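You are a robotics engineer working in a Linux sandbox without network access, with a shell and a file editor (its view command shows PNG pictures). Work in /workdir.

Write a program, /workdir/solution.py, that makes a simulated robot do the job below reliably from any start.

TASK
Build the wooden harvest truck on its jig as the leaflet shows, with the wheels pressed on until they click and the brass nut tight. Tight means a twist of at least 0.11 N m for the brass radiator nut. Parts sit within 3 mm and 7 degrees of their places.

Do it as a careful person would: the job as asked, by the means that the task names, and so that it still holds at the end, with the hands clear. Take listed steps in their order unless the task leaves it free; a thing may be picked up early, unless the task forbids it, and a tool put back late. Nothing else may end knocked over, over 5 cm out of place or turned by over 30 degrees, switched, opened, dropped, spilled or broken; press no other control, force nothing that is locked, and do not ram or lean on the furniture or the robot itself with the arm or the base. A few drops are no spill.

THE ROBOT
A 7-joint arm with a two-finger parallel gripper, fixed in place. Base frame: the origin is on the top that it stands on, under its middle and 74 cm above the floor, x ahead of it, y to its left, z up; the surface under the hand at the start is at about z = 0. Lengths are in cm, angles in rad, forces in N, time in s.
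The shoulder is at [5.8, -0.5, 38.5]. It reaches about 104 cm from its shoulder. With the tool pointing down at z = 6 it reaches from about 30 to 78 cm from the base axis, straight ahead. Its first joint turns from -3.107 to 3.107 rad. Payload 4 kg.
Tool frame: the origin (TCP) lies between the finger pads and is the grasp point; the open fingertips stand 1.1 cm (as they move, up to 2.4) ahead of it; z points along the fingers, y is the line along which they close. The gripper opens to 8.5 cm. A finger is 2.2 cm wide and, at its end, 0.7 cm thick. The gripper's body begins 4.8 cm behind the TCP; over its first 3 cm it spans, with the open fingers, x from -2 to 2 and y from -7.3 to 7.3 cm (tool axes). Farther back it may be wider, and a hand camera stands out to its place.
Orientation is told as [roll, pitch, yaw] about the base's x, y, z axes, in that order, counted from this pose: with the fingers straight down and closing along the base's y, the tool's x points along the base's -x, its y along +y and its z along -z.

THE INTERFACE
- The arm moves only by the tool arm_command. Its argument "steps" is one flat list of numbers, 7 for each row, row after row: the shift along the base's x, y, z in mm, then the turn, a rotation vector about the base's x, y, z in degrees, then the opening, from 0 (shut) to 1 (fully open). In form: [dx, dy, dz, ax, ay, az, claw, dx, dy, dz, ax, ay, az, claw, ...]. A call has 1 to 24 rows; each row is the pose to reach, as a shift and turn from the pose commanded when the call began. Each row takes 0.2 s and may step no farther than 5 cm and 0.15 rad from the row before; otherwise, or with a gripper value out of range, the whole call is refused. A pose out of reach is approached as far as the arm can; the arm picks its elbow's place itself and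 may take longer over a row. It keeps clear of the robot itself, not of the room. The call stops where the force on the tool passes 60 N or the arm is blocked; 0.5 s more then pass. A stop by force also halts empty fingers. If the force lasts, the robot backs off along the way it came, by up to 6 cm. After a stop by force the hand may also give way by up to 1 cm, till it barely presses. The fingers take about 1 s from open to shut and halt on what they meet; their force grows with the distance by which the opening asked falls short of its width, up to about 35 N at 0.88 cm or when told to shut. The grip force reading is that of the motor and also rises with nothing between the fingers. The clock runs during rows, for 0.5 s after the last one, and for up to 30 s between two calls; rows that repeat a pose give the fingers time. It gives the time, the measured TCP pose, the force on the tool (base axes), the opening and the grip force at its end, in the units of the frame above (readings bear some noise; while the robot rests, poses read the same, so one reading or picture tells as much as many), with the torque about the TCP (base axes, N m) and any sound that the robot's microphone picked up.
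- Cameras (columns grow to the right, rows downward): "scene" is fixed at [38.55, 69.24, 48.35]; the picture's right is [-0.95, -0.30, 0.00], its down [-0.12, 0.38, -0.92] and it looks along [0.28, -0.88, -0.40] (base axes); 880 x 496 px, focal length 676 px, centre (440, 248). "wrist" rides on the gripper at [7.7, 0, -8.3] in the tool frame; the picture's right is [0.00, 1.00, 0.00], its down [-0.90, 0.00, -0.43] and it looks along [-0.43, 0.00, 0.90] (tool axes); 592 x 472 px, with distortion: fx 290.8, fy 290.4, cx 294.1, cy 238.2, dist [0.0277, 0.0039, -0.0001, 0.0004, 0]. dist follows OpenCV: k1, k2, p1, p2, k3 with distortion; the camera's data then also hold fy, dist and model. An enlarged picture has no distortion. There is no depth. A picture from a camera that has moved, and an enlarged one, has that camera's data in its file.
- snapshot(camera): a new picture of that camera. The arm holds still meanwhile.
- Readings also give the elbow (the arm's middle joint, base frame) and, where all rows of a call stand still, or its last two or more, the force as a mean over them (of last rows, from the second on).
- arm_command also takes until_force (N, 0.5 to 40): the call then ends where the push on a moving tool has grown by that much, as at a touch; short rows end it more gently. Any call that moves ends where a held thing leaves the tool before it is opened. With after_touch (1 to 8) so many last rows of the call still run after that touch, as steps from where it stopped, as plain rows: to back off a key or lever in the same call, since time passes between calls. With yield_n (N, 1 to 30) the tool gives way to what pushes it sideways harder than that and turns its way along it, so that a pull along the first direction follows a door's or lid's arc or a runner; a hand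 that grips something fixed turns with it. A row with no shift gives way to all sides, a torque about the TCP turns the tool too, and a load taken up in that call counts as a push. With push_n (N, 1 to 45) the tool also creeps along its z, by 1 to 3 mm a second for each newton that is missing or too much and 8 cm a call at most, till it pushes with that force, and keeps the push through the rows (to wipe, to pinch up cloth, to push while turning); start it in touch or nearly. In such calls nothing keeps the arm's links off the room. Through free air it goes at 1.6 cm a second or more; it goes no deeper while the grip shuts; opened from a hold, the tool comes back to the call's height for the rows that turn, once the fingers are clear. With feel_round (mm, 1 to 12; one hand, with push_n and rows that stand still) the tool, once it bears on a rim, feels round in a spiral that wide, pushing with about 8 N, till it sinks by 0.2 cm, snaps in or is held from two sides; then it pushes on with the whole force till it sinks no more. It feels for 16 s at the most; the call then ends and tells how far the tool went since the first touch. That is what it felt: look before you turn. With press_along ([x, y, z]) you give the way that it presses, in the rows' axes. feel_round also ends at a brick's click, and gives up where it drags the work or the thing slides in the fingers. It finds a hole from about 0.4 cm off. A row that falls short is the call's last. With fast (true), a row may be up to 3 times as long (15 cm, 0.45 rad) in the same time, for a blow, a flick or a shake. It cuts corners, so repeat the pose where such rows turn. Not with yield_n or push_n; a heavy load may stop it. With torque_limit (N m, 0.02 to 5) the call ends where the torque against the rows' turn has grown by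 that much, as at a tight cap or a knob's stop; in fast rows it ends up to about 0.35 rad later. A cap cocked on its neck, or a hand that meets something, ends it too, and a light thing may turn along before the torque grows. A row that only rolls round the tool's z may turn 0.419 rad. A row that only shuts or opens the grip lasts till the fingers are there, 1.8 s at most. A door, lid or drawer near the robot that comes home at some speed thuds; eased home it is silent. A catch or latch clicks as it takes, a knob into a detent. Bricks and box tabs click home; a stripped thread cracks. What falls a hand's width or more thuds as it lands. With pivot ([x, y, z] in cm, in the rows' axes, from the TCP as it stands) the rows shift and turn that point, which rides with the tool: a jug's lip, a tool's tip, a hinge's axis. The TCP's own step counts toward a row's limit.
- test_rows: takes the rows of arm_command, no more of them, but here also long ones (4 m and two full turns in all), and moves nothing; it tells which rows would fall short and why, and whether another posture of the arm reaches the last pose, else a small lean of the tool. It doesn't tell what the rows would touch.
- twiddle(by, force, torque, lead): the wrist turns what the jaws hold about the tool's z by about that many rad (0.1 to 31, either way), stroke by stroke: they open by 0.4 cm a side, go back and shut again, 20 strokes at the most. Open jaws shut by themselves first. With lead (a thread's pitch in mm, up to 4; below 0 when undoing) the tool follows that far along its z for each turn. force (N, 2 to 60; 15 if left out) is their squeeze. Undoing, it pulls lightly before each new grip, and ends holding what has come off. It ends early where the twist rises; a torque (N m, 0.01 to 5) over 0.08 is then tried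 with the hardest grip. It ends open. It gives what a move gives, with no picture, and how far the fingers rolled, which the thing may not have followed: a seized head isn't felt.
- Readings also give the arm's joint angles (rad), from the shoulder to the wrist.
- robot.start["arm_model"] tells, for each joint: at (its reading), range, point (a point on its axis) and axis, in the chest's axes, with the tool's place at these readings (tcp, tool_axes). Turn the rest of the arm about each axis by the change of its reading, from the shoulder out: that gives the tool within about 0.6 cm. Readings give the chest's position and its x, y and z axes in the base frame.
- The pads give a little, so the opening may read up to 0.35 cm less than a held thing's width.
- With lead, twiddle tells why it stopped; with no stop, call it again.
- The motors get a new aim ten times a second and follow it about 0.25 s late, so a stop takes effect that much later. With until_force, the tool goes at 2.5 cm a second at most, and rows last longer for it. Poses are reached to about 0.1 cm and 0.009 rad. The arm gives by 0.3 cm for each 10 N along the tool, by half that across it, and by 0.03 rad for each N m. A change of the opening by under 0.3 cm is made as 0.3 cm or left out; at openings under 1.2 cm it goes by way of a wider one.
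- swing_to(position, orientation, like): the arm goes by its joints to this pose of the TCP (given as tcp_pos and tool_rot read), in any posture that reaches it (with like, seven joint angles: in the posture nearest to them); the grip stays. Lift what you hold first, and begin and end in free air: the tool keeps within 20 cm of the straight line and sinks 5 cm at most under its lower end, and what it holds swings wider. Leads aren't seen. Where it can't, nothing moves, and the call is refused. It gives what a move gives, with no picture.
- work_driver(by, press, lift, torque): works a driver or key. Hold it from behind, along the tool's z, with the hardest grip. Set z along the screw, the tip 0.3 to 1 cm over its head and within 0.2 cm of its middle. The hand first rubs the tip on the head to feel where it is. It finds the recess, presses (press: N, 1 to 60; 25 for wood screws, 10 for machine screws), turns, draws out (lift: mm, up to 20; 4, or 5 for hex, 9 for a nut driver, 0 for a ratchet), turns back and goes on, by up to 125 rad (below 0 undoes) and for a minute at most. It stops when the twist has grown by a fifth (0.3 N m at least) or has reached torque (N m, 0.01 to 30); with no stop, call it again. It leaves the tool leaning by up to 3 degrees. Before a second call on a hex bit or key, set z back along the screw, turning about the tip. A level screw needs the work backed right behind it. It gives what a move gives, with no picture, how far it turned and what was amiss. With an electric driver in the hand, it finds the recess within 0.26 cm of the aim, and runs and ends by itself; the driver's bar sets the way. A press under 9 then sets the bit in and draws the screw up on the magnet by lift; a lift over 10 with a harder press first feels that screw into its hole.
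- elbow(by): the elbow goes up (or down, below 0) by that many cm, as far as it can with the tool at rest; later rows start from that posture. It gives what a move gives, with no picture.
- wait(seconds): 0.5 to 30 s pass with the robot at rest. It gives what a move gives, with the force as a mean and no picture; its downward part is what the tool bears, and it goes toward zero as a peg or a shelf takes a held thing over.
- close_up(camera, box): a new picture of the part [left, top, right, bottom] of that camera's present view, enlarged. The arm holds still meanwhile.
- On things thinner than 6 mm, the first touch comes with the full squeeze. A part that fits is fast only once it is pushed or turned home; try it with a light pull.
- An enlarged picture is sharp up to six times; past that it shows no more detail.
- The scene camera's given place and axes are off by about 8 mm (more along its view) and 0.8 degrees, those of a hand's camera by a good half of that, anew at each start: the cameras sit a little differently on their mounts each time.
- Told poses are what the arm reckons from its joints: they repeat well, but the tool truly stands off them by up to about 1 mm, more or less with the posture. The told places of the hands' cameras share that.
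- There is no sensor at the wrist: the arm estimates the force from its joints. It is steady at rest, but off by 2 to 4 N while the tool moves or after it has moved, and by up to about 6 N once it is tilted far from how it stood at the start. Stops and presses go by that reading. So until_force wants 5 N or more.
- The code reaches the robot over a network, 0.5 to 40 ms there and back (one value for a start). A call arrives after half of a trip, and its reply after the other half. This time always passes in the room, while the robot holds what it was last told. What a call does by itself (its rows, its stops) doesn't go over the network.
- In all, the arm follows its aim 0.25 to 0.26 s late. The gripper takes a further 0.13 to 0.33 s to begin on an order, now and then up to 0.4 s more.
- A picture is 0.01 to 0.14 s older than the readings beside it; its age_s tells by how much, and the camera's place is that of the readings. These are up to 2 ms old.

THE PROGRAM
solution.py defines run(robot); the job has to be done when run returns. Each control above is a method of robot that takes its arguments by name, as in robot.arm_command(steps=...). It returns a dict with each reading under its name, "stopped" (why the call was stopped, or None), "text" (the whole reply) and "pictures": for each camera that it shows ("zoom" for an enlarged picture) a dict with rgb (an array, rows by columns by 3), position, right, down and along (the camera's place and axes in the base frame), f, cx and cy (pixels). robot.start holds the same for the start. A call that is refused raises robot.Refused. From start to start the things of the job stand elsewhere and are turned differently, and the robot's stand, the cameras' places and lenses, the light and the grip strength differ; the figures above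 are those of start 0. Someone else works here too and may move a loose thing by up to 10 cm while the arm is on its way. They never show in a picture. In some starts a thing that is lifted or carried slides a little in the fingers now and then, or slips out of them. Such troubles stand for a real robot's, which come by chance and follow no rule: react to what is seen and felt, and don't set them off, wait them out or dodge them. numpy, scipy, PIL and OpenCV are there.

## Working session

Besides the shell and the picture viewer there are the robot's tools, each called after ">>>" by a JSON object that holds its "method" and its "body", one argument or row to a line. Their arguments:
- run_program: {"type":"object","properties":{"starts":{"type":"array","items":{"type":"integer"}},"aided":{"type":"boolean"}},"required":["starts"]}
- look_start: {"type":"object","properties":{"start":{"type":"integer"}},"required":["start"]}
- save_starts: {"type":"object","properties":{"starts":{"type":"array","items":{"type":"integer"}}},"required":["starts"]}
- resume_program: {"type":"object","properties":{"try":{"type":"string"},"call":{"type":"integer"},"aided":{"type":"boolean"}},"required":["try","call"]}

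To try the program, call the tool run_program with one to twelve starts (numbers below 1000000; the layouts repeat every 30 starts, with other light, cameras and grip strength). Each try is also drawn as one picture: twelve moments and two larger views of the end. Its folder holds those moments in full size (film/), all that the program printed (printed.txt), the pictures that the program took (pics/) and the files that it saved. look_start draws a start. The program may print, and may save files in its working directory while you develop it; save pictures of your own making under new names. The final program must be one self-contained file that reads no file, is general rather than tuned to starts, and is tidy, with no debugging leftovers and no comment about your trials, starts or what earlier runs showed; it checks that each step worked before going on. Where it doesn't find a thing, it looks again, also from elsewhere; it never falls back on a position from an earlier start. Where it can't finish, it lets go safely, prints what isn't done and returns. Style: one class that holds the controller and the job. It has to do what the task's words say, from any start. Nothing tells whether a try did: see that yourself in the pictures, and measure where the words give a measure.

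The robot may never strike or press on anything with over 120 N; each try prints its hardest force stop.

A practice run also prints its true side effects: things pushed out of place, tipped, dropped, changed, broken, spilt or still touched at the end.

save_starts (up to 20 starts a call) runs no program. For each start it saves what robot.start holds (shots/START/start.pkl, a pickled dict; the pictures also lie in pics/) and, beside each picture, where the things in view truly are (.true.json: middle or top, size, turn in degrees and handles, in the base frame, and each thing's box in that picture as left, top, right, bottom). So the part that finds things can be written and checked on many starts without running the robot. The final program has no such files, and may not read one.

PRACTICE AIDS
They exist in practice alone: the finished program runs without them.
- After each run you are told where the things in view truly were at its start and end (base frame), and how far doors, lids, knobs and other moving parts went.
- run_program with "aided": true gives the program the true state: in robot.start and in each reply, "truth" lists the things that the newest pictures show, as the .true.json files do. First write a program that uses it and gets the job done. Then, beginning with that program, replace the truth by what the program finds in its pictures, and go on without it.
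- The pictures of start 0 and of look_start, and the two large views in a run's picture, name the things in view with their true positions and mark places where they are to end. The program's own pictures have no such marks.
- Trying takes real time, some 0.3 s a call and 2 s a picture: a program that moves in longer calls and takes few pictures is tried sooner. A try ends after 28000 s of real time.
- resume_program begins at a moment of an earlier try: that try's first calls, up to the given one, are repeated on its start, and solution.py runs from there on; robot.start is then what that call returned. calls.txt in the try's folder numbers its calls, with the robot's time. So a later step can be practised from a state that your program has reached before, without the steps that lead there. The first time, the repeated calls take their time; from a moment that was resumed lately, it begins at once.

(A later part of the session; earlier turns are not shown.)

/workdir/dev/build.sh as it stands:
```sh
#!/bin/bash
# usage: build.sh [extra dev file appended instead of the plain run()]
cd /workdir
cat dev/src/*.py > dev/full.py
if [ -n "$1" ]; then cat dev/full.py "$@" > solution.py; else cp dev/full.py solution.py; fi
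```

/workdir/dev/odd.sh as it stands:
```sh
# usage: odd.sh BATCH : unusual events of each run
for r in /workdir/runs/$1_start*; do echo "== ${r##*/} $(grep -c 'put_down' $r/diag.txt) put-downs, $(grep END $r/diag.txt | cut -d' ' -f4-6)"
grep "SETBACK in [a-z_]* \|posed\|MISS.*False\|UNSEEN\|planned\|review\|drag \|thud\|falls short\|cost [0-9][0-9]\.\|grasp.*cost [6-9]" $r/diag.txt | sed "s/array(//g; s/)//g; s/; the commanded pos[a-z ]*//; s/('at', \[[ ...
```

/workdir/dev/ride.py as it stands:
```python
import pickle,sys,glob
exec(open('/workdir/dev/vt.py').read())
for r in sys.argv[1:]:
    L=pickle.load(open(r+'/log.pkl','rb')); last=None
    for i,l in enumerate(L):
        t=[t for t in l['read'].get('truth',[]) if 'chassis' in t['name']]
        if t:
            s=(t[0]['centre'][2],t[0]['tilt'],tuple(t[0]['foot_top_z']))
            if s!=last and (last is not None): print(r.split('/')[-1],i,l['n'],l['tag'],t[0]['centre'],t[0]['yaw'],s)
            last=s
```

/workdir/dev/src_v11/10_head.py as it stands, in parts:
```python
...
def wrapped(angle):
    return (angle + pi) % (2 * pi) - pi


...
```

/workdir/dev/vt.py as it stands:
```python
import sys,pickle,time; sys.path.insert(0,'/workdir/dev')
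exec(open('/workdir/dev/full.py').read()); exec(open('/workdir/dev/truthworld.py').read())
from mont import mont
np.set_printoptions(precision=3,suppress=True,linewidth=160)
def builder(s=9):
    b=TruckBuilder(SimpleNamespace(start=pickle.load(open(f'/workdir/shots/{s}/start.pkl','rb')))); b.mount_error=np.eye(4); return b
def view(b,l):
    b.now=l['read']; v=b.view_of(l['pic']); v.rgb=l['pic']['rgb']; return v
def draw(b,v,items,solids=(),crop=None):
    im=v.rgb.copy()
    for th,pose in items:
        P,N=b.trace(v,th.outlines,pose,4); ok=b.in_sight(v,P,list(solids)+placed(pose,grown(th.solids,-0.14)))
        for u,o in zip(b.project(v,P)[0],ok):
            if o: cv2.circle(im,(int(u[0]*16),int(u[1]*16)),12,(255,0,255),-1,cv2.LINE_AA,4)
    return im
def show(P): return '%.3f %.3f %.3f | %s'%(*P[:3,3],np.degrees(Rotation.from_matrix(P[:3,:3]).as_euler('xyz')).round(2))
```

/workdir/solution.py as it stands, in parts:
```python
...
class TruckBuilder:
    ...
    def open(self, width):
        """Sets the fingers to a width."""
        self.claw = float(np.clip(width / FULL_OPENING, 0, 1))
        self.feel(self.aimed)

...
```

```bash
cd /workdir && bash dev/odd.sh 055 150 12; python dev/ride.py runs/055_*
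```

```text
== 055_start121 0 put-downs, real 1031 s
[384 816] SETBACK in grasp the orange pumpkin is not where it was at [33.49, 28.34, 5.5] op 4.68
[399 844] posed 136 4 views orange pumpkin 'on truck', [ 38.71, -16.32, -2.63], '+z0' q 1.00 19s
== 055_start122 2 put-downs, real 1022 s
== 055_start123 0 put-downs, real 963 s
[44 85] planned wheel True 16s
== 055_start125 1 put-downs, real 1041 s
[44 94] planned wheel True 10s
[168 303] SETBACK in insert the held thing left the tool[82.91, -12.62, 7.87] op 3.45
[183 336] posed 57 4 views wheel 'on truck', [-20.24, -15.91, -0.42], '-z10' q 0.97 12s
[427 893] SETBACK in grasp the orange pumpkin is not where it was at [36.01, -8.91, 5.61] op 4.68
[442 932] posed 143 4 views orange pumpkin 'on truck', [25.24, 12.37, -2.7 ], '+z1' q 0.99 13s
== 055_start126 1 put-downs, real 969 s
== 055_start128 3 put-downs, real 1232 s
[41 88] SETBACK in grasp the orange pumpkin is not where it was at [24.84, 42.74, 10.02] op 4.63
[56 118] posed 22 4 views orange pumpkin 'on truck', [-13.25, 13.79, -2.66], '+z0' q 0.99 19s
[202 315] planned grille True 53s
[202 315] grasp grille cost 7.2 w 5.6 tilt 45 from +z0 to -y0
[214 361] planned grille True 43s
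[222 409] planned grille True 13s
[222 409] grasp grille cost 7.8 w 3.2 tilt 45 from -y0 to -x0
[419 962] inspect 131 side [0. 0. 0.] [0. 0. 0.] UNSEEN
[422 966] MISS side [0.02 0.06 0.48] False
[436 1001] posed 136 4 views side 'on truck', [ 6.4 , -2.52, 1.37], '+z0' q 0.89 17s
[436 1001] grasp tailgate cost 7.1 w 5.6 tilt 30 from +z0 to FIT
== 055_start129 2 put-downs, real 999 s
== 055_start130 2 put-downs, real 959 s
[45 81] planned wheel True 10s
[186 283] grasp cab cost 11.4 w 5.8 tilt 60 from +z0 to FIT
== 055_start132 2 put-downs, real 1040 s
[271 460] SETBACK in grasp the nut is not where it was at [41.99, 23.05, 5.09] op 3.17
[287 494] posed 93 4 views nut 'on truck', [-11.81, 6.6 , -3.37], '+z0' q 0.97 13s
== 055_start135 1 put-downs, real 1065 s
[405 860] SETBACK in insert the held thing left the tool[69.81, 26.42, 9.97] op 0.0
[420 888] posed 139 4 views orange pumpkin 'on truck', [21.45, -8.37, -2.66], '+z0' q 0.92 16s
== 055_start137 2 put-downs, real 986 s
[44 80] planned wheel True 11s
== 055_start138 2 put-downs, real 995 s
[43 92] planned wheel True 13s
```

```bash
cd /workdir && bash dev/build.sh && wc -l solution.py && (python -m pyflakes solution.py 2>&1 | head); awk 'length>120' solution.py | wc -l; grep -n "#" solution.py | cut -c1-150; grep -n -i "truth\|open(\|pickle\|debug\|trial\|start [0-9]" solution.py | grep -v "self.open(\|def open("; python - <<'E'
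import ast,re
s=open('/workdir/solution.py').read(); t=ast.parse(s)
names=[n.name for n in ast.walk(t) if isinstance(n,(ast.FunctionDef,ast.ClassDef))]
names+=[x.id for n in t.body if isinstance(n,ast.Assign) for tt in n.targets for x in ast.walk(tt) if isinstance(x,ast.Name)]
names+=[a.asname or a.name for n in t.body if isinstance(n,(ast.Import,ast.ImportFrom)) for a in n.names]
print('used once:',[n for n in set(names) if len(re.findall(r'\b'+n+r'\b',s))<2])
E
sed -n 1,30p solution.py
```

```text
1706 solution.py
python3.13: No module named pyflakes
0
20:# Geometry.
149:# The robot.
251:# The work. An outline is a set of points with, for a flat mark, the way that it faces. A colour is
252:# the range of log(red / green), log(blue / green) and log(brightness), less those of the table.
438:# The frame of the chassis lies in the middle of its deck, with x toward the tailgate.
440:TIGHT, FIRM = 0.15, 0.25  # Twists for the nut, in N m.
458:# The racks, and where the parts stand in them.
466:# The leaflet's steps: each part, and its place in the frame of the chassis.
472:# How far a fit may be expected to move a pose: along x, y and z, then about them.
521:    # Moving the arm.
673:    # Seeing.
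950:    # Taking stock.
1145:    # Choosing grips.
1369:    # Handling parts.
1555:        part.lost = True  # Until it is seen in its place.
1616:    # The job.
used once: ['run', '__init__', 'wrapped']
"""Builds the wooden harvest truck on its jig, in the order of the leaflet.

Lengths are in cm and poses are 4 x 4 matrices. Parts are located by fitting their outlines to
pictures of the hand camera, which is first calibrated on the holes in the chassis.
"""
from contextlib import suppress
from heapq import heappop, heappush
from itertools import product
from types import SimpleNamespace

import cv2
import numpy as np
from scipy.ndimage import gaussian_filter
from scipy.optimize import least_squares
from scipy.spatial.transform import Rotation

inv, norm, pi = np.linalg.inv, np.linalg.norm, np.pi


# Geometry.

def frame(at=(0, 0, 0), turn=(0, 0, 0)):
    """The pose with this origin and this rotation vector."""
    pose = np.eye(4)
    pose[:3, :3] = Rotation.from_rotvec(turn).as_matrix()
    pose[:3, 3] = at
    return pose


def about(axis, angle):
```

```bash
cd /workdir && grep -n "wrapped" dev/src/*.py dev/diag.py dev/resume.py; grep -n -B3 -A6 "def wrapped" dev/src/10_head.py; cat dev/build.sh
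```

```text
dev/src/10_head.py:67:def wrapped(angle):
64-    return np.arctan2(pose[1, 0], pose[0, 0])
65-
66-
67:def wrapped(angle):
68-    return (angle + pi) % (2 * pi) - pi
69-
70-
71-def rounded(corners, radius):
72-    """Points whose hull is that of the corners, grown by the radius."""
73-    around, up = np.meshgrid(np.arange(16) * pi / 8, np.linspace(-pi / 2, pi / 2, 9))
#!/bin/bash
# usage: build.sh [extra dev file appended instead of the plain run()]
cd /workdir
cat dev/src/*.py > dev/full.py
if [ -n "$1" ]; then cat dev/full.py "$@" > solution.py; else cp dev/full.py solution.py; fi
```

```bash
cd /workdir && python - <<'E'
p='dev/src/10_head.py'
s=open(p).read()
a='''def wrapped(angle):
    return (angle + pi) % (2 * pi) - pi


'''
assert s.count(a)==1
open(p,'w').write(s.replace(a,''))
E
bash dev/build.sh && python -c "import ast;ast.parse(open('solution.py').read())" && wc -l solution.py && python - <<'E'
import ast,re
src=open('/workdir/solution.py').read()
t=ast.parse(src)
names=[n.name for n in ast.walk(t) if isinstance(n,(ast.FunctionDef,ast.ClassDef))]
for n in names:
    if len(re.findall(r'\b'+n+r'\b',src))<2: print('unused',n)
for n in t.body:
    if isinstance(n,ast.Assign):
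        for x in ast.walk(n.targets[0]):
            if isinstance(x,ast.Name) and len(re.findall(r'\b'+x.id+r'\b',src))<2: print('unused const',x.id)
print([n.name for n in t.body if isinstance(n,ast.ClassDef)])
E
sed -n 1,420p solution.py
```

```text
1702 solution.py
unused run
unused __init__
['Setback', 'NoWay', 'Impasse', 'Part', 'TruckBuilder']
"""Builds the wooden harvest truck on its jig, in the order of the leaflet.

Lengths are in cm and poses are 4 x 4 matrices. Parts are located by fitting their outlines to
pictures of the hand camera, which is first calibrated on the holes in the chassis.
"""
from contextlib import suppress
from heapq import heappop, heappush
from itertools import product
from types import SimpleNamespace

import cv2
import numpy as np
from scipy.ndimage import gaussian_filter
from scipy.optimize import least_squares
from scipy.spatial.transform import Rotation

inv, norm, pi = np.linalg.inv, np.linalg.norm, np.pi


# Geometry.

def frame(at=(0, 0, 0), turn=(0, 0, 0)):
    """The pose with this origin and this rotation vector."""
    pose = np.eye(4)
    pose[:3, :3] = Rotation.from_rotvec(turn).as_matrix()
    pose[:3, 3] = at
    return pose


def about(axis, angle):
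    """The turn about one of the axes, or a stack of them for an array of angles."""
    pose = np.tile(np.eye(4), np.shape(angle) + (1, 1))
    a, b = (axis + 1) % 3, (axis + 2) % 3
    pose[..., a, a] = pose[..., b, b] = np.cos(angle)
    pose[..., b, a], pose[..., a, b] = np.sin(angle), -np.sin(angle)
    return pose


def shifted(pose, shift):
    """The pose moved by a shift along the outer axes; either may be a stack."""
    offset = np.zeros(np.shape(shift)[:-1] + (4, 4))
    offset[..., :3, 3] = shift
    return pose + offset


def flat(x=0.0, y=0.0, z=0.0, yaw=0.0):
    """An upright pose."""
    return shifted(about(2, yaw), (x, y, z))


def apply(pose, points):
    """The points, given in the frame of a pose (or of each pose of a stack), in the outer frame."""
    origin = pose[..., None, :3, 3] if pose.ndim > 2 else pose[:3, 3]
    return np.asarray(points, float) @ np.swapaxes(pose[..., :3, :3], -1, -2) + origin


def turn_between(a, b):
    """The rotation vector, in the outer axes, that turns pose a into pose b."""
    return Rotation.from_matrix(b[:3, :3] @ a[:3, :3].T).as_rotvec()


def heading(pose):
    """The angle of a pose about the vertical."""
    return np.arctan2(pose[1, 0], pose[0, 0])


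def rounded(corners, radius):
    """Points whose hull is that of the corners, grown by the radius."""
    around, up = np.meshgrid(np.arange(16) * pi / 8, np.linspace(-pi / 2, pi / 2, 9))
    ball = np.stack([np.cos(around) * np.cos(up), np.sin(around) * np.cos(up), np.sin(up)], -1)
    points = np.asarray(corners, float)[:, None] + radius * ball.reshape(-1, 3)
    return np.unique(points.reshape(-1, 3).round(6), axis=0)


def block(low, high, radius=0.0):
    """Points of a box, with rounded edges if a radius is given."""
    corners = np.array(list(product(*zip(np.add(low, radius), np.subtract(high, radius)))))
    return rounded(corners, radius) if radius else corners


def turned(profile, at=(0, 0, 0), axis=2, count=40):
    """Points of a turned piece, from (radius, height) pairs along one of the axes."""
    angle = np.arange(count) * 2 * pi / count
    rings = [np.c_[r * np.cos(angle), r * np.sin(angle), np.full(count, h)] for r, h in profile]
    return np.roll(np.concatenate(rings), axis - 2, axis=1) + at


def box(low, high):
    """A solid box, as its pose and half sizes."""
    return flat(*np.add(low, high) / 2), np.subtract(high, low) / 2


def drum(radius, half_length, at, axis=2):
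    """A solid cylinder along y or z, as its pose, radius and half length."""
    return flat(*at) @ about(0, (2 - axis) * pi / 2), np.array([radius, half_length])


def placed(pose, solids):
    """The solids, given in the frame of a pose, in the outer frame."""
    return [(pose @ place, half) for place, half in solids]


def clearance(centres, radii, solids):
    """The least gap between the solids and each set of balls in a stack, up to 3 cm."""
    gap = np.full(len(centres), 3.0)
    low, high = (centres - radii[:, None]).min(1), (centres + radii[:, None]).max(1)
    for pose, half in solids:
        reach = np.abs(pose[:3, :3]) @ half[[0, -2, -1]] + 3
        near = ((low < pose[:3, 3] + reach) & (high > pose[:3, 3] - reach)).all(1)
        local = np.abs((centres[near] - pose[:3, 3]) @ pose[:3, :3])
        if len(half) == 2:
            local = np.stack([np.hypot(local[..., 0], local[..., 1]), local[..., 2]], -1)
        out = local - half
        distance = norm(np.maximum(out, 0), axis=-1) + np.minimum(out.max(-1), 0)
        gap[near] = np.minimum(gap[near], (distance - radii).min(-1))
    return gap


def hand_gap(poses, balls, solids):
    """The least gap between the solids and the balls (x, y, z, radius) that ride on each pose of a stack."""
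    return clearance(apply(poses, balls[:, :3]), balls[:, 3], solids)


def hidden(eye, points, solids):
    """Which of the points lie behind one of the solids, seen from the eye."""
    covered = np.zeros(len(points), bool)
    for pose, half in solids:
        origin = (eye - pose[:3, 3]) @ pose[:3, :3]
        ways = (points - eye) @ pose[:3, :3] + 1e-9
        a, b = (half[[0, -2, -1]] - origin) / ways, (-half[[0, -2, -1]] - origin) / ways
        enter, leave = np.minimum(a, b).max(1).clip(0), np.maximum(a, b).min(1).clip(None, 1)
        inside = enter < leave
        if len(half) == 2:
            nearest = np.clip(-ways[:, :2] @ origin[:2] / (ways[:, :2] ** 2).sum(1), enter, leave)
            inside &= norm(origin[:2] + nearest[:, None] * ways[:, :2], axis=1) < half[0]
        covered |= inside
    return covered


def grown(solids, by):
    """The solids, made larger on every side."""
    return [(pose, half + by) for pose, half in solids]


# The robot.

UP = np.array([0.0, 0.0, 1.0])
TOOL_DOWN = np.diag([-1.0, 1.0, -1.0, 1.0])
FULL_OPENING, SPARE, RELEASE = 8.5, 1.1, 0.55
SHOULDER = np.array([6.0, 0.0, 38.5])
UPPER_ARM, FOREARM, HAND = 42.08, 31.43, 30.95
SHOULDER_OFFSET, ELBOW_OFFSET = -1.17, 1.28
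JOINT_LOW = np.array([-3.05, -2.2, -3.05, 0.2, -3.05, -2.04, -3.05])
JOINT_HIGH = np.array([3.05, 2.2, 3.05, 2.53, 3.05, 2.04, 3.05])
CAMERA_TILT = 0.445
CAMERA = flat(7.7, 0, -8.3) @ about(1, -CAMERA_TILT) @ about(2, pi / 2)
SWIVELS = np.array([0, 0.3, -0.3, 0.6, -0.6, 1.0, -1.0, -1.35])
MAST = [drum(2.8, 36, (-5, 17.5, 46)), box((-8, 12, 79), (4, 26, 92))]
STAND = MAST + [box((-10.5, -13.5, 6.5), (12.7, 21.5, 10.5)), drum(10, 3.5, (0, 0, 3.5)),
                drum(4.5, 1, (-5, 17.5, 11)), drum(6.5, 17, (6, 0, 27))]


def fingertip(width):
    """How far the fingertips stand ahead of the TCP at this opening."""
    return np.sqrt(5.75 ** 2 - (width / 2 - 0.55) ** 2) - 3.3


def hand_balls(width):
    """Balls (x, y, z, radius) that fill the hand at this opening, in the tool frame."""
    tip, inner = fingertip(width), width / 2
    pad = [(x, inner + y, tip - z, 0.1) for x, y, z in product((-1, 0, 1), (0.1, 0.65), (0.1, 0.9, 1.8, 2.7, 3.65))]
    back = [(x, inner + 0.95, tip - z, 0.5) for x, z in product((-0.4, 0.4), (1.1, 2.0, 3.0))]
    swing = np.array([inner - 0.55, tip + 3.3])
    links = [(x, 1.32 + share * swing[0], -7.7 + share * swing[1], 0.65)
             for x, share in product((-1.35, 0, 1.35), (0.4, 0.7, 1.0))]
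    outer = [(0, inner + 1.7, tip - 4.2, 1.1), (0, inner + 2, tip - 6.2, 1.3), (0, 5.3, -7.5, 2)]
    finger = np.array(pad + back + links + outer)
    palm = [(x, y, -6, 1.2) for x, y in product((-1, 1), (-1.2, 1.2))]
    body = [(0, 0, -10.5, 4.3), (0, 0, -15, 5.1), (0, 0, -20, 5.1), (0, 0, -25, 5.3), (0, 0, -HAND, 6.5),
            (-4.8, -1, -8.9, 2), (-4.8, 1, -8.9, 2), (-4.8, 0, -11.5, 2.4), (8.3, 0, -9.8, 2.9),
            (6.3, -3, -15.5, 3), (6.3, 0, -15.5, 3), (6.3, 3, -15.5, 3)]
    return np.concatenate([finger, finger * [1, -1, 1, 1], palm, body])


def hand_solids(width):
    """What of the hand may block its camera's view at this opening, in the tool frame."""
    tip, inner = fingertip(width), width / 2
    link = flat(0, 1.32, -7.7) @ about(0, -np.arctan2(inner - 0.55, tip + 3.3))
    finger = [box((-1.2, inner - 0.04, tip - 3.9), (1.2, inner + 0.9, tip + 0.1)),
              box((-1.4, inner + 0.5, tip - 5), (1.4, inner + 1.7, tip - 0.2))]
    finger += placed(link, [box((-2.05, -0.55, 0), (2.05, 4, 6.4))])
    return finger + placed(about(2, pi), finger) + [box((-2.2, -3, -9), (2.2, 3, -4.5))]


def arm_frames(joints):
    """The poses of the elbow and of the tool for a stack of joint angles."""
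    q = np.moveaxis(joints, -1, 0)
    upper = flat(*SHOULDER) @ about(2, q[0]) @ about(1, q[1]) @ flat(y=SHOULDER_OFFSET) @ about(2, -q[2])
    elbow = upper @ flat(0, ELBOW_OFFSET, UPPER_ARM) @ about(1, q[3])
    wrist = elbow @ flat(z=FOREARM) @ about(2, -q[4]) @ about(1, q[5]) @ about(2, -q[6])
    return elbow, wrist @ flat(z=HAND, yaw=pi)


def arm_joints(poses, swivel):
    """Joint angles for a stack of tool poses with the third joint given; NaN where out of reach."""
    x, y, z = np.moveaxis(poses[..., :3, 3] - HAND * poses[..., :3, 2] - SHOULDER, -1, 0)
    cos, sin = np.cos(swivel), np.sin(swivel)
    a, b = 2 * UPPER_ARM * FOREARM, -2 * SHOULDER_OFFSET * FOREARM * sin
    c = (x * x + y * y + z * z - UPPER_ARM ** 2 - FOREARM ** 2 - SHOULDER_OFFSET ** 2 - ELBOW_OFFSET ** 2
         - 2 * SHOULDER_OFFSET * ELBOW_OFFSET * cos)
    with np.errstate(invalid='ignore'):
        bend = np.arctan2(b, a) + np.arccos(c / np.hypot(a, b))
        ahead = cos * FOREARM * np.sin(bend) + sin * ELBOW_OFFSET
        aside = cos * ELBOW_OFFSET - sin * FOREARM * np.sin(bend) + SHOULDER_OFFSET
        out = np.sqrt(x * x + y * y - aside * aside)
    turn = np.arctan2(y, x) - np.arctan2(aside, out)
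    lean = np.arctan2(out, z) - np.arctan2(ahead, UPPER_ARM + FOREARM * np.cos(bend))
    forearm = about(2, turn) @ about(1, lean) @ about(2, -swivel) @ about(1, bend)
    wrist = np.swapaxes(forearm, -1, -2) @ poses @ about(2, pi)
    side = np.where(wrist[..., 0, 2] < -0.7 * np.abs(wrist[..., 1, 2]), -1, 1)
    return np.stack([turn, lean, np.broadcast_to(swivel, turn.shape), bend,
                     -np.arctan2(side * wrist[..., 1, 2], side * wrist[..., 0, 2]),
                     side * np.arccos(np.clip(wrist[..., 2, 2], -1, 1)),
                     -np.arctan2(side * wrist[..., 2, 1], -side * wrist[..., 2, 0])], -1)


def mast_gap(joints):
    """The gap between the arm's links and the mast of the stand, for each posture of a stack."""
    elbow = arm_frames(joints)[0]
    upper = np.linspace(SHOULDER, elbow[:, :3, 3], 9, axis=1)[:, 3:]
    links = np.concatenate([upper, apply(elbow, np.outer(np.linspace(0, FOREARM, 7), UP))], 1)
    return clearance(links, np.full(13, 4.7), MAST)


def strain(joints):
    """How awkward each posture of a stack is; infinite where the arm cannot take it."""
    room = np.minimum(joints - JOINT_LOW, JOINT_HIGH - joints)
    cost = np.abs(joints[..., 2]) + 4 * (np.maximum(0.35 - room, 0) ** 2).sum(-1) / 0.35
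    cost += 3 * np.maximum(0.3 - np.abs(joints[..., 5]), 0)
    cost = np.where((room > 0.04).all(-1), cost, np.inf)
    near = np.isfinite(cost) & ((joints[..., 0] > 0.7) | (joints[..., 1] < 0.2))
    gap = mast_gap(joints[near])
    cost[near] += np.where(gap > 0.5, 0.3 * (3 - gap), np.inf)
    return cost


# The work. An outline is a set of points with, for a flat mark, the way that it faces. A colour is
# the range of log(red / green), log(blue / green) and log(brightness), less those of the table.

TINTS = np.float32([[1, 0, 1 / 3], [-1, -1, 1 / 3], [0, 1, 1 / 3]])
TILTS = np.radians(np.arange(-64, 65, 8))
ONCE, TWICE, ROUND = about(2, [0]), about(2, [0, pi]), about(2, np.arange(24) * pi / 12)
CUBE = np.array([frame(turn=turn) for turn in Rotation.create_group('O').as_rotvec()])
BOTH, ACROSS = (0, pi), (pi / 2, -pi / 2)
MAKESHIFT, TABLE_SLACK = 4.0, 0.35


def body(points):
    """The outline of a convex piece."""
    return np.asarray(points, float), None


def mark(corners, facing):
    """The outline of a flat mark with straight sides."""
    corners = np.asarray(corners, float)
    return np.concatenate(np.linspace(corners, np.roll(corners, 1, 0), 12)), np.asarray(facing, float)


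def top(half_x, half_y, z):
    """The outline of a level rectangle."""
    return mark([(a * half_x, b * half_y, z) for a, b in ((1, 1), (1, -1), (-1, -1), (-1, 1))], UP)


def ring(radius, at, axis=2, side=1):
    """The outline of a round mark."""
    return turned([(radius, 0)], at, axis), side * np.eye(3)[axis]


def holes(*places):
    """The outlines of the holes under a part."""
    return [ring(0.34, (x, 0, 0), side=-1) for x in places]


def pegs(spacing):
    """The outlines of the two pegs under a panel."""
    return [body(turned([(0.3, -0.05), (0.3, -0.86), (0.16, -1.1)], (x, 0, 0), count=16)) for x in (spacing, -spacing)]


def peg_solids(spacing):
    """The solids of the two pegs under a panel."""
    return [drum(0.3, 0.55, (x, 0, -0.55)) for x in (spacing, -spacing)]


def grips(width, low, lead, spots=(0,), yaws=(0,), cost=0.0):
    """Grips from above, as (tool pose in the frame of a part, width, cost), that reach down to the height low.

    The fingers close along y, turned by each of the yaws; they bear on the spots across that line,
    about lead behind their tips, and are tilted about it in every way.
    """
    return [(about(2, yaw) @ flat(spot - lead * np.sin(tilt), 0, low + 1.1 * abs(np.sin(tilt))) @ about(1, tilt)
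             @ TOOL_DOWN @ flat(z=-fingertip(width)), width, cost + 0.3 * abs(spot) + abs(tilt))
            for yaw, spot, tilt in product(yaws, spots, TILTS)]


def makeshift_grips(hull, skin, axes, yaws):
    """Grips from every side that close along the y of these axes, for a part that has fallen over."""
    hull, skin = apply(inv(axes), hull), apply(inv(axes), skin)
    low, high = hull.min(0), hull.max(0)
    faces = [hull[np.abs(hull[:, 1] - end[1]) < 0.011] for end in (low, high)]
    first, last = np.max([face.min(0) for face in faces], 0), np.min([face.max(0) for face in faces], 0)
    face = np.array(list(product(np.linspace(first[0], last[0], 15), [0], np.linspace(first[2], last[2], 15))))
    width, found = high[1] - low[1], []
    for tilt in np.arange(24) * pi / 12 if width < FULL_OPENING - 0.4 else ():
        hand = flat(*(low + high) / 2) @ about(1, tilt)
        x, _, z = apply(inv(hand), face).T
        downs = [hand[axis, :3] * side for axis, side in product((0, 2), (1, -1))]
        floors = [(down, (apply(inv(hand), skin) @ down).max() - 0.12) for down in downs if down[2] > 0.4]
        if np.ptp(x) > 3:
            asides = np.linspace(x.min() - 0.7, x.max() + 0.7, 9)[1:-1]
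        else:
            asides = np.linspace(x.min() - 0.8, x.max() + 0.8, 7)
        for aside in asides:
            near = z[np.abs(x - aside) < 0.9].min()
            depths = [near + bite for bite in (0.5, 1.0, 1.8)]
            depths += [(floor - aside * down[0] - 1.1 * abs(down[0])) / down[2] for down, floor in floors]
            for depth in depths:
                bite = np.minimum(1.1 - np.abs(x - aside), depth - z)
                if bite.max() > 0.2 and depth - near < 3.5:
                    lever = np.hypot(x[bite > 0].mean(), z[bite > 0].mean())
                    cost = MAKESHIFT + 4 * max(0.7 - bite.max(), 0) + 0.4 * lever
                    tool = axes @ hand @ flat(aside, 0, depth - fingertip(width))
                    found += [(tool @ about(2, yaw), width, cost) for yaw in yaws]
    return found


def kind(name, colours, outlines, solids, symmetries=ONCE, entry=(0, 0, 0), slack=0.0, holds=(), clarity=1.0):
    """A kind of thing; its first outline is its main body.

    The skin is a set of its outermost points, and the core the same for the main body alone.
    Entry leads from its place on the truck to where it is just clear of its pins; from slack above
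    that place it slides home by itself. Spin is the axis of a round thing, and the rests are the
    ways in which it can lie on the table. Clarity is the share of its outlines that shows as edges.
    """
    spin = np.sign(turn_between(*symmetries[:2]).round(3)) if len(symmetries) > 2 else np.zeros(3)
    hull, whole = outlines[0][0], np.concatenate([points for points, _ in outlines])
    skin, core = (points[np.unique((points @ rounded([(0, 0, 0)], 1).T).argmax(0))] for points in (whole, hull))
    middle, rests = (hull.min(0) + hull.max(0)) / 2, []
    for turn in (np.eye(4), *about(0, [pi / 2, -pi / 2]), *about(1, [pi / 2, -pi / 2]), about(0, pi)):
        if all((symmetries[:, :3, :3] @ turn[2, :3] @ rest[2, :3]).max() < 0.9 for rest in rests):
            rests.append(shifted(turn, -apply(turn, skin).min(0) * UP - apply(turn, middle) * [1, 1, 0]))
    holds = sum(holds, [])
    for axes in (about(2, pi / 2), np.eye(4), about(0, pi / 2))[:1 if spin.any() else 3] if holds else ():
        holds += makeshift_grips(hull, skin, axes, BOTH if len(symmetries) == 1 or axes[2, 1] > 0.5 else [0])
    return SimpleNamespace(
        name=name, colours=np.reshape(colours, (-1, 3, 2)), outlines=outlines, patches=outlines[:1], solids=solids,
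        skin=skin, core=core, middle=middle, size=np.ptp(hull, axis=0), symmetries=symmetries, spin=spin, rests=rests,
        entry=np.array(entry, float), slack=slack, clarity=clarity, grips=[np.array(column) for column in zip(*holds)])


def assembly(base, members):
    """A kind of thing together with the parts, given as (kind, place), that stand on it."""
    outlines = [(apply(place, points), facing if facing is None else place[:3, :3] @ facing)
                for member, place in members for points, facing in member.outlines]
    solids = [solid for member, place in members for solid in placed(place, member.solids)]
    return SimpleNamespace(**{**vars(base), 'outlines': base.outlines + outlines, 'solids': base.solids + solids})


TEAL = [(-0.9, -0.3), (-0.1, 0.4), (-2.2, 0.4)]
DARK = [(-0.2, 0.08), (-0.1, 0.3), (-2.6, -0.7)]
PALE = [(-0.12, 0.0), (0.055, 0.25), (-0.3, 0.6)]
CREAM = [(-0.08, -0.025), (0.045, 0.15), (0.17, 0.6)]
SHADED_CREAM = [(0.04, 0.1), (-0.17, -0.08), (-0.8, -0.35)]
ORANGE_RED = [(0.42, 1.1), (-1.1, -0.2), (-1.6, 0.1)]

WHEEL = kind(
    'wheel', DARK + TEAL + CREAM,
    [body(turned([(2.25, -0.8), (2.5, -0.55), (2.5, 0.55), (2.25, 0.8)], axis=1))]
    + [ring(radius, (0, 0.8 * side, 0), 1, side) for radius, side in product((1.9, 1.42, 0.5), (1, -1))],
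    [drum(2.5, 0.55, (0, 0, 0), axis=1), drum(2.25, 0.8, (0, 0, 0), axis=1)],
    np.concatenate([turn @ about(1, np.arange(36) * pi / 18) for turn in TWICE]), (0, 1.5, 0), 0,
    [grips(5.0, -1.75, 1.75, (0.4, -0.4), ACROSS[:1]), grips(5.0, -0.9, 0.9, (0.4, -0.4), ACROSS[:1], cost=1.5)])
CAB = kind(
    'cab', TEAL,
    [body(rounded([(x, y, z) for y in (-2.58, 2.58) for x, z in
                   ((-2.48, 0.3), (2.48, 0.3), (2.48, 6.28), (-1.5, 6.28), (-2.48, 3.7))], 0.32)),
     mark([(2.81, -1.6, 4.4), (2.81, 1.6, 4.4), (2.81, 1.6, 5.75), (2.81, -1.6, 5.75)], (1, 0, 0)),
     mark([(-2.72, -2.3, 4.1), (-2.72, 2.3, 4.1), (-1.93, 2.3, 6.1), (-1.93, -2.3, 6.1)], (-0.93, 0, 0.37))]
    + [mark([(x, 2.91 * side, z) for x, z in ((-2.08, 3.9), (-1.27, 5.9), (1.91, 5.9), (1.91, 3.9))], (0, side, 0))
       for side in (1, -1)] + holes(1.2, -1.2),
    [box((-2.8, -2.9, 0), (2.8, 2.9, 4.2)), box((-1.9, -2.9, 3), (2.8, 2.9, 6.6))], ONCE, (0, 0, 1.3), 0.5,
    [grips(5.8, 3.5, 1.2, (0, 1.2, -1.2), BOTH), grips(5.6, 1.2, 1.0, (1.6, -1.6), ACROSS, cost=1)])
GRILLE = kind(
    'grille', [(-0.15, 0.0), (0.08, 0.3), (-1.0, 0.3)],
    [body(block((-2.8, -0.4, 0), (2.8, 0.4, 3.2), 0.22)),
     mark([(x, 0.43, z) for x, z in ((-1.3, 0.35), (1.3, 0.35), (1.3, 2.77), (-1.3, 2.77))], (0, 1, 0))] + pegs(1.4)
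    + [body(turned([(0.57, 0.4), (0.5, 0.52), (0.3, 0.63)], (x, 0, 2.1), axis=1)) for x in (2.05, -2.05)],
    [box((-2.8, -0.4, 0), (2.8, 0.4, 3.2))] + peg_solids(1.4), ONCE, (0, 0, 1.1), 0.5,
    [grips(0.8, 0.8, 1.0, (0, 1.5, -1.5), BOTH), grips(5.6, 0.6, 1.0, (0,), ACROSS, cost=1)])
HOOD = kind(
    'hood', TEAL, [body(block((-3.2, -2.4, 0), (3.2, 2.4, 3.4), 0.72)), ring(0.34, (-1.2, 0, 3.4))] + holes(-1.2, 1.6),
    [(flat(z=1.7), np.array([2.9, 2.1, 1.4]) + bulge) for bulge in 0.3 * np.eye(3)], ONCE, (0, 0, 4.2), 0.6,
    [grips(4.8, 0.5, 1.0, (0, 1.3, -1.3), BOTH), grips(4.8, 1.2, 0.7, (0, 1.3, -1.3), BOTH, cost=0.6),
     grips(6.4, 0.8, 0.9, (0,), ACROSS, cost=0.8)])
NUT = kind(
    'nut', [(0.0, 0.35), (-1.7, -0.5), (-1.6, 0.2)],
    [body(turned([(1.036, 0), (1.036, 1.09), (0.8, 1.57)])), ring(0.8, (0, 0, 1.57))] + holes(0),
    [drum(1.04, 0.55, (0, 0, 0.55)), drum(0.8, 0.8, (0, 0, 0.8))], ROUND, (0, 0, 0.8), 0,
    [grips(2.08, 0.14, 0.4)])
BALE = kind(
    'bale', [(0.0, 0.14), (-0.65, -0.25), (-0.55, 0.3)],
    [body(block((-4, -1.9, 0), (4, 1.9, 1.6), 0.32)), ring(0.35, (2, 0, 1.6)), ring(0.35, (-2, 0, 1.6))],
    [box((-4, -1.9, 0), (4, 1.9, 1.6))], TWICE, (0, 0, 2.9), 0.6,
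    [grips(3.8, 0.14, 0.6, (0, 2.3, -2.3)), grips(8.0, 0.14, 0.6, (0,), ACROSS[:1], cost=2)])
POSTS = [((x - 0.35, -0.35, 0), (x + 0.35, 0.35, 2.8)) for x in (-2.9, 0, 2.9)]
SIDE = kind(
    'side', [(0.16, 0.42), (-0.55, -0.15), (-1.6, -0.2)],
    [body(block((-4.2, -0.19, 0), (4.2, 0.19, 2.8), 0.08)), top(4.18, 0.17, 2.77)]
    + [body(block(*post, 0.08)) for post in POSTS] + pegs(2.9),
    [box((-4.2, -0.19, 0), (4.2, 0.19, 2.8))] + [box(*post) for post in POSTS] + peg_solids(2.9),
    TWICE, (0, 0, 1.1), 0.55, [grips(0.7, 1.25, 0.7, (0, 2.9, -2.9))], 0.85)
```

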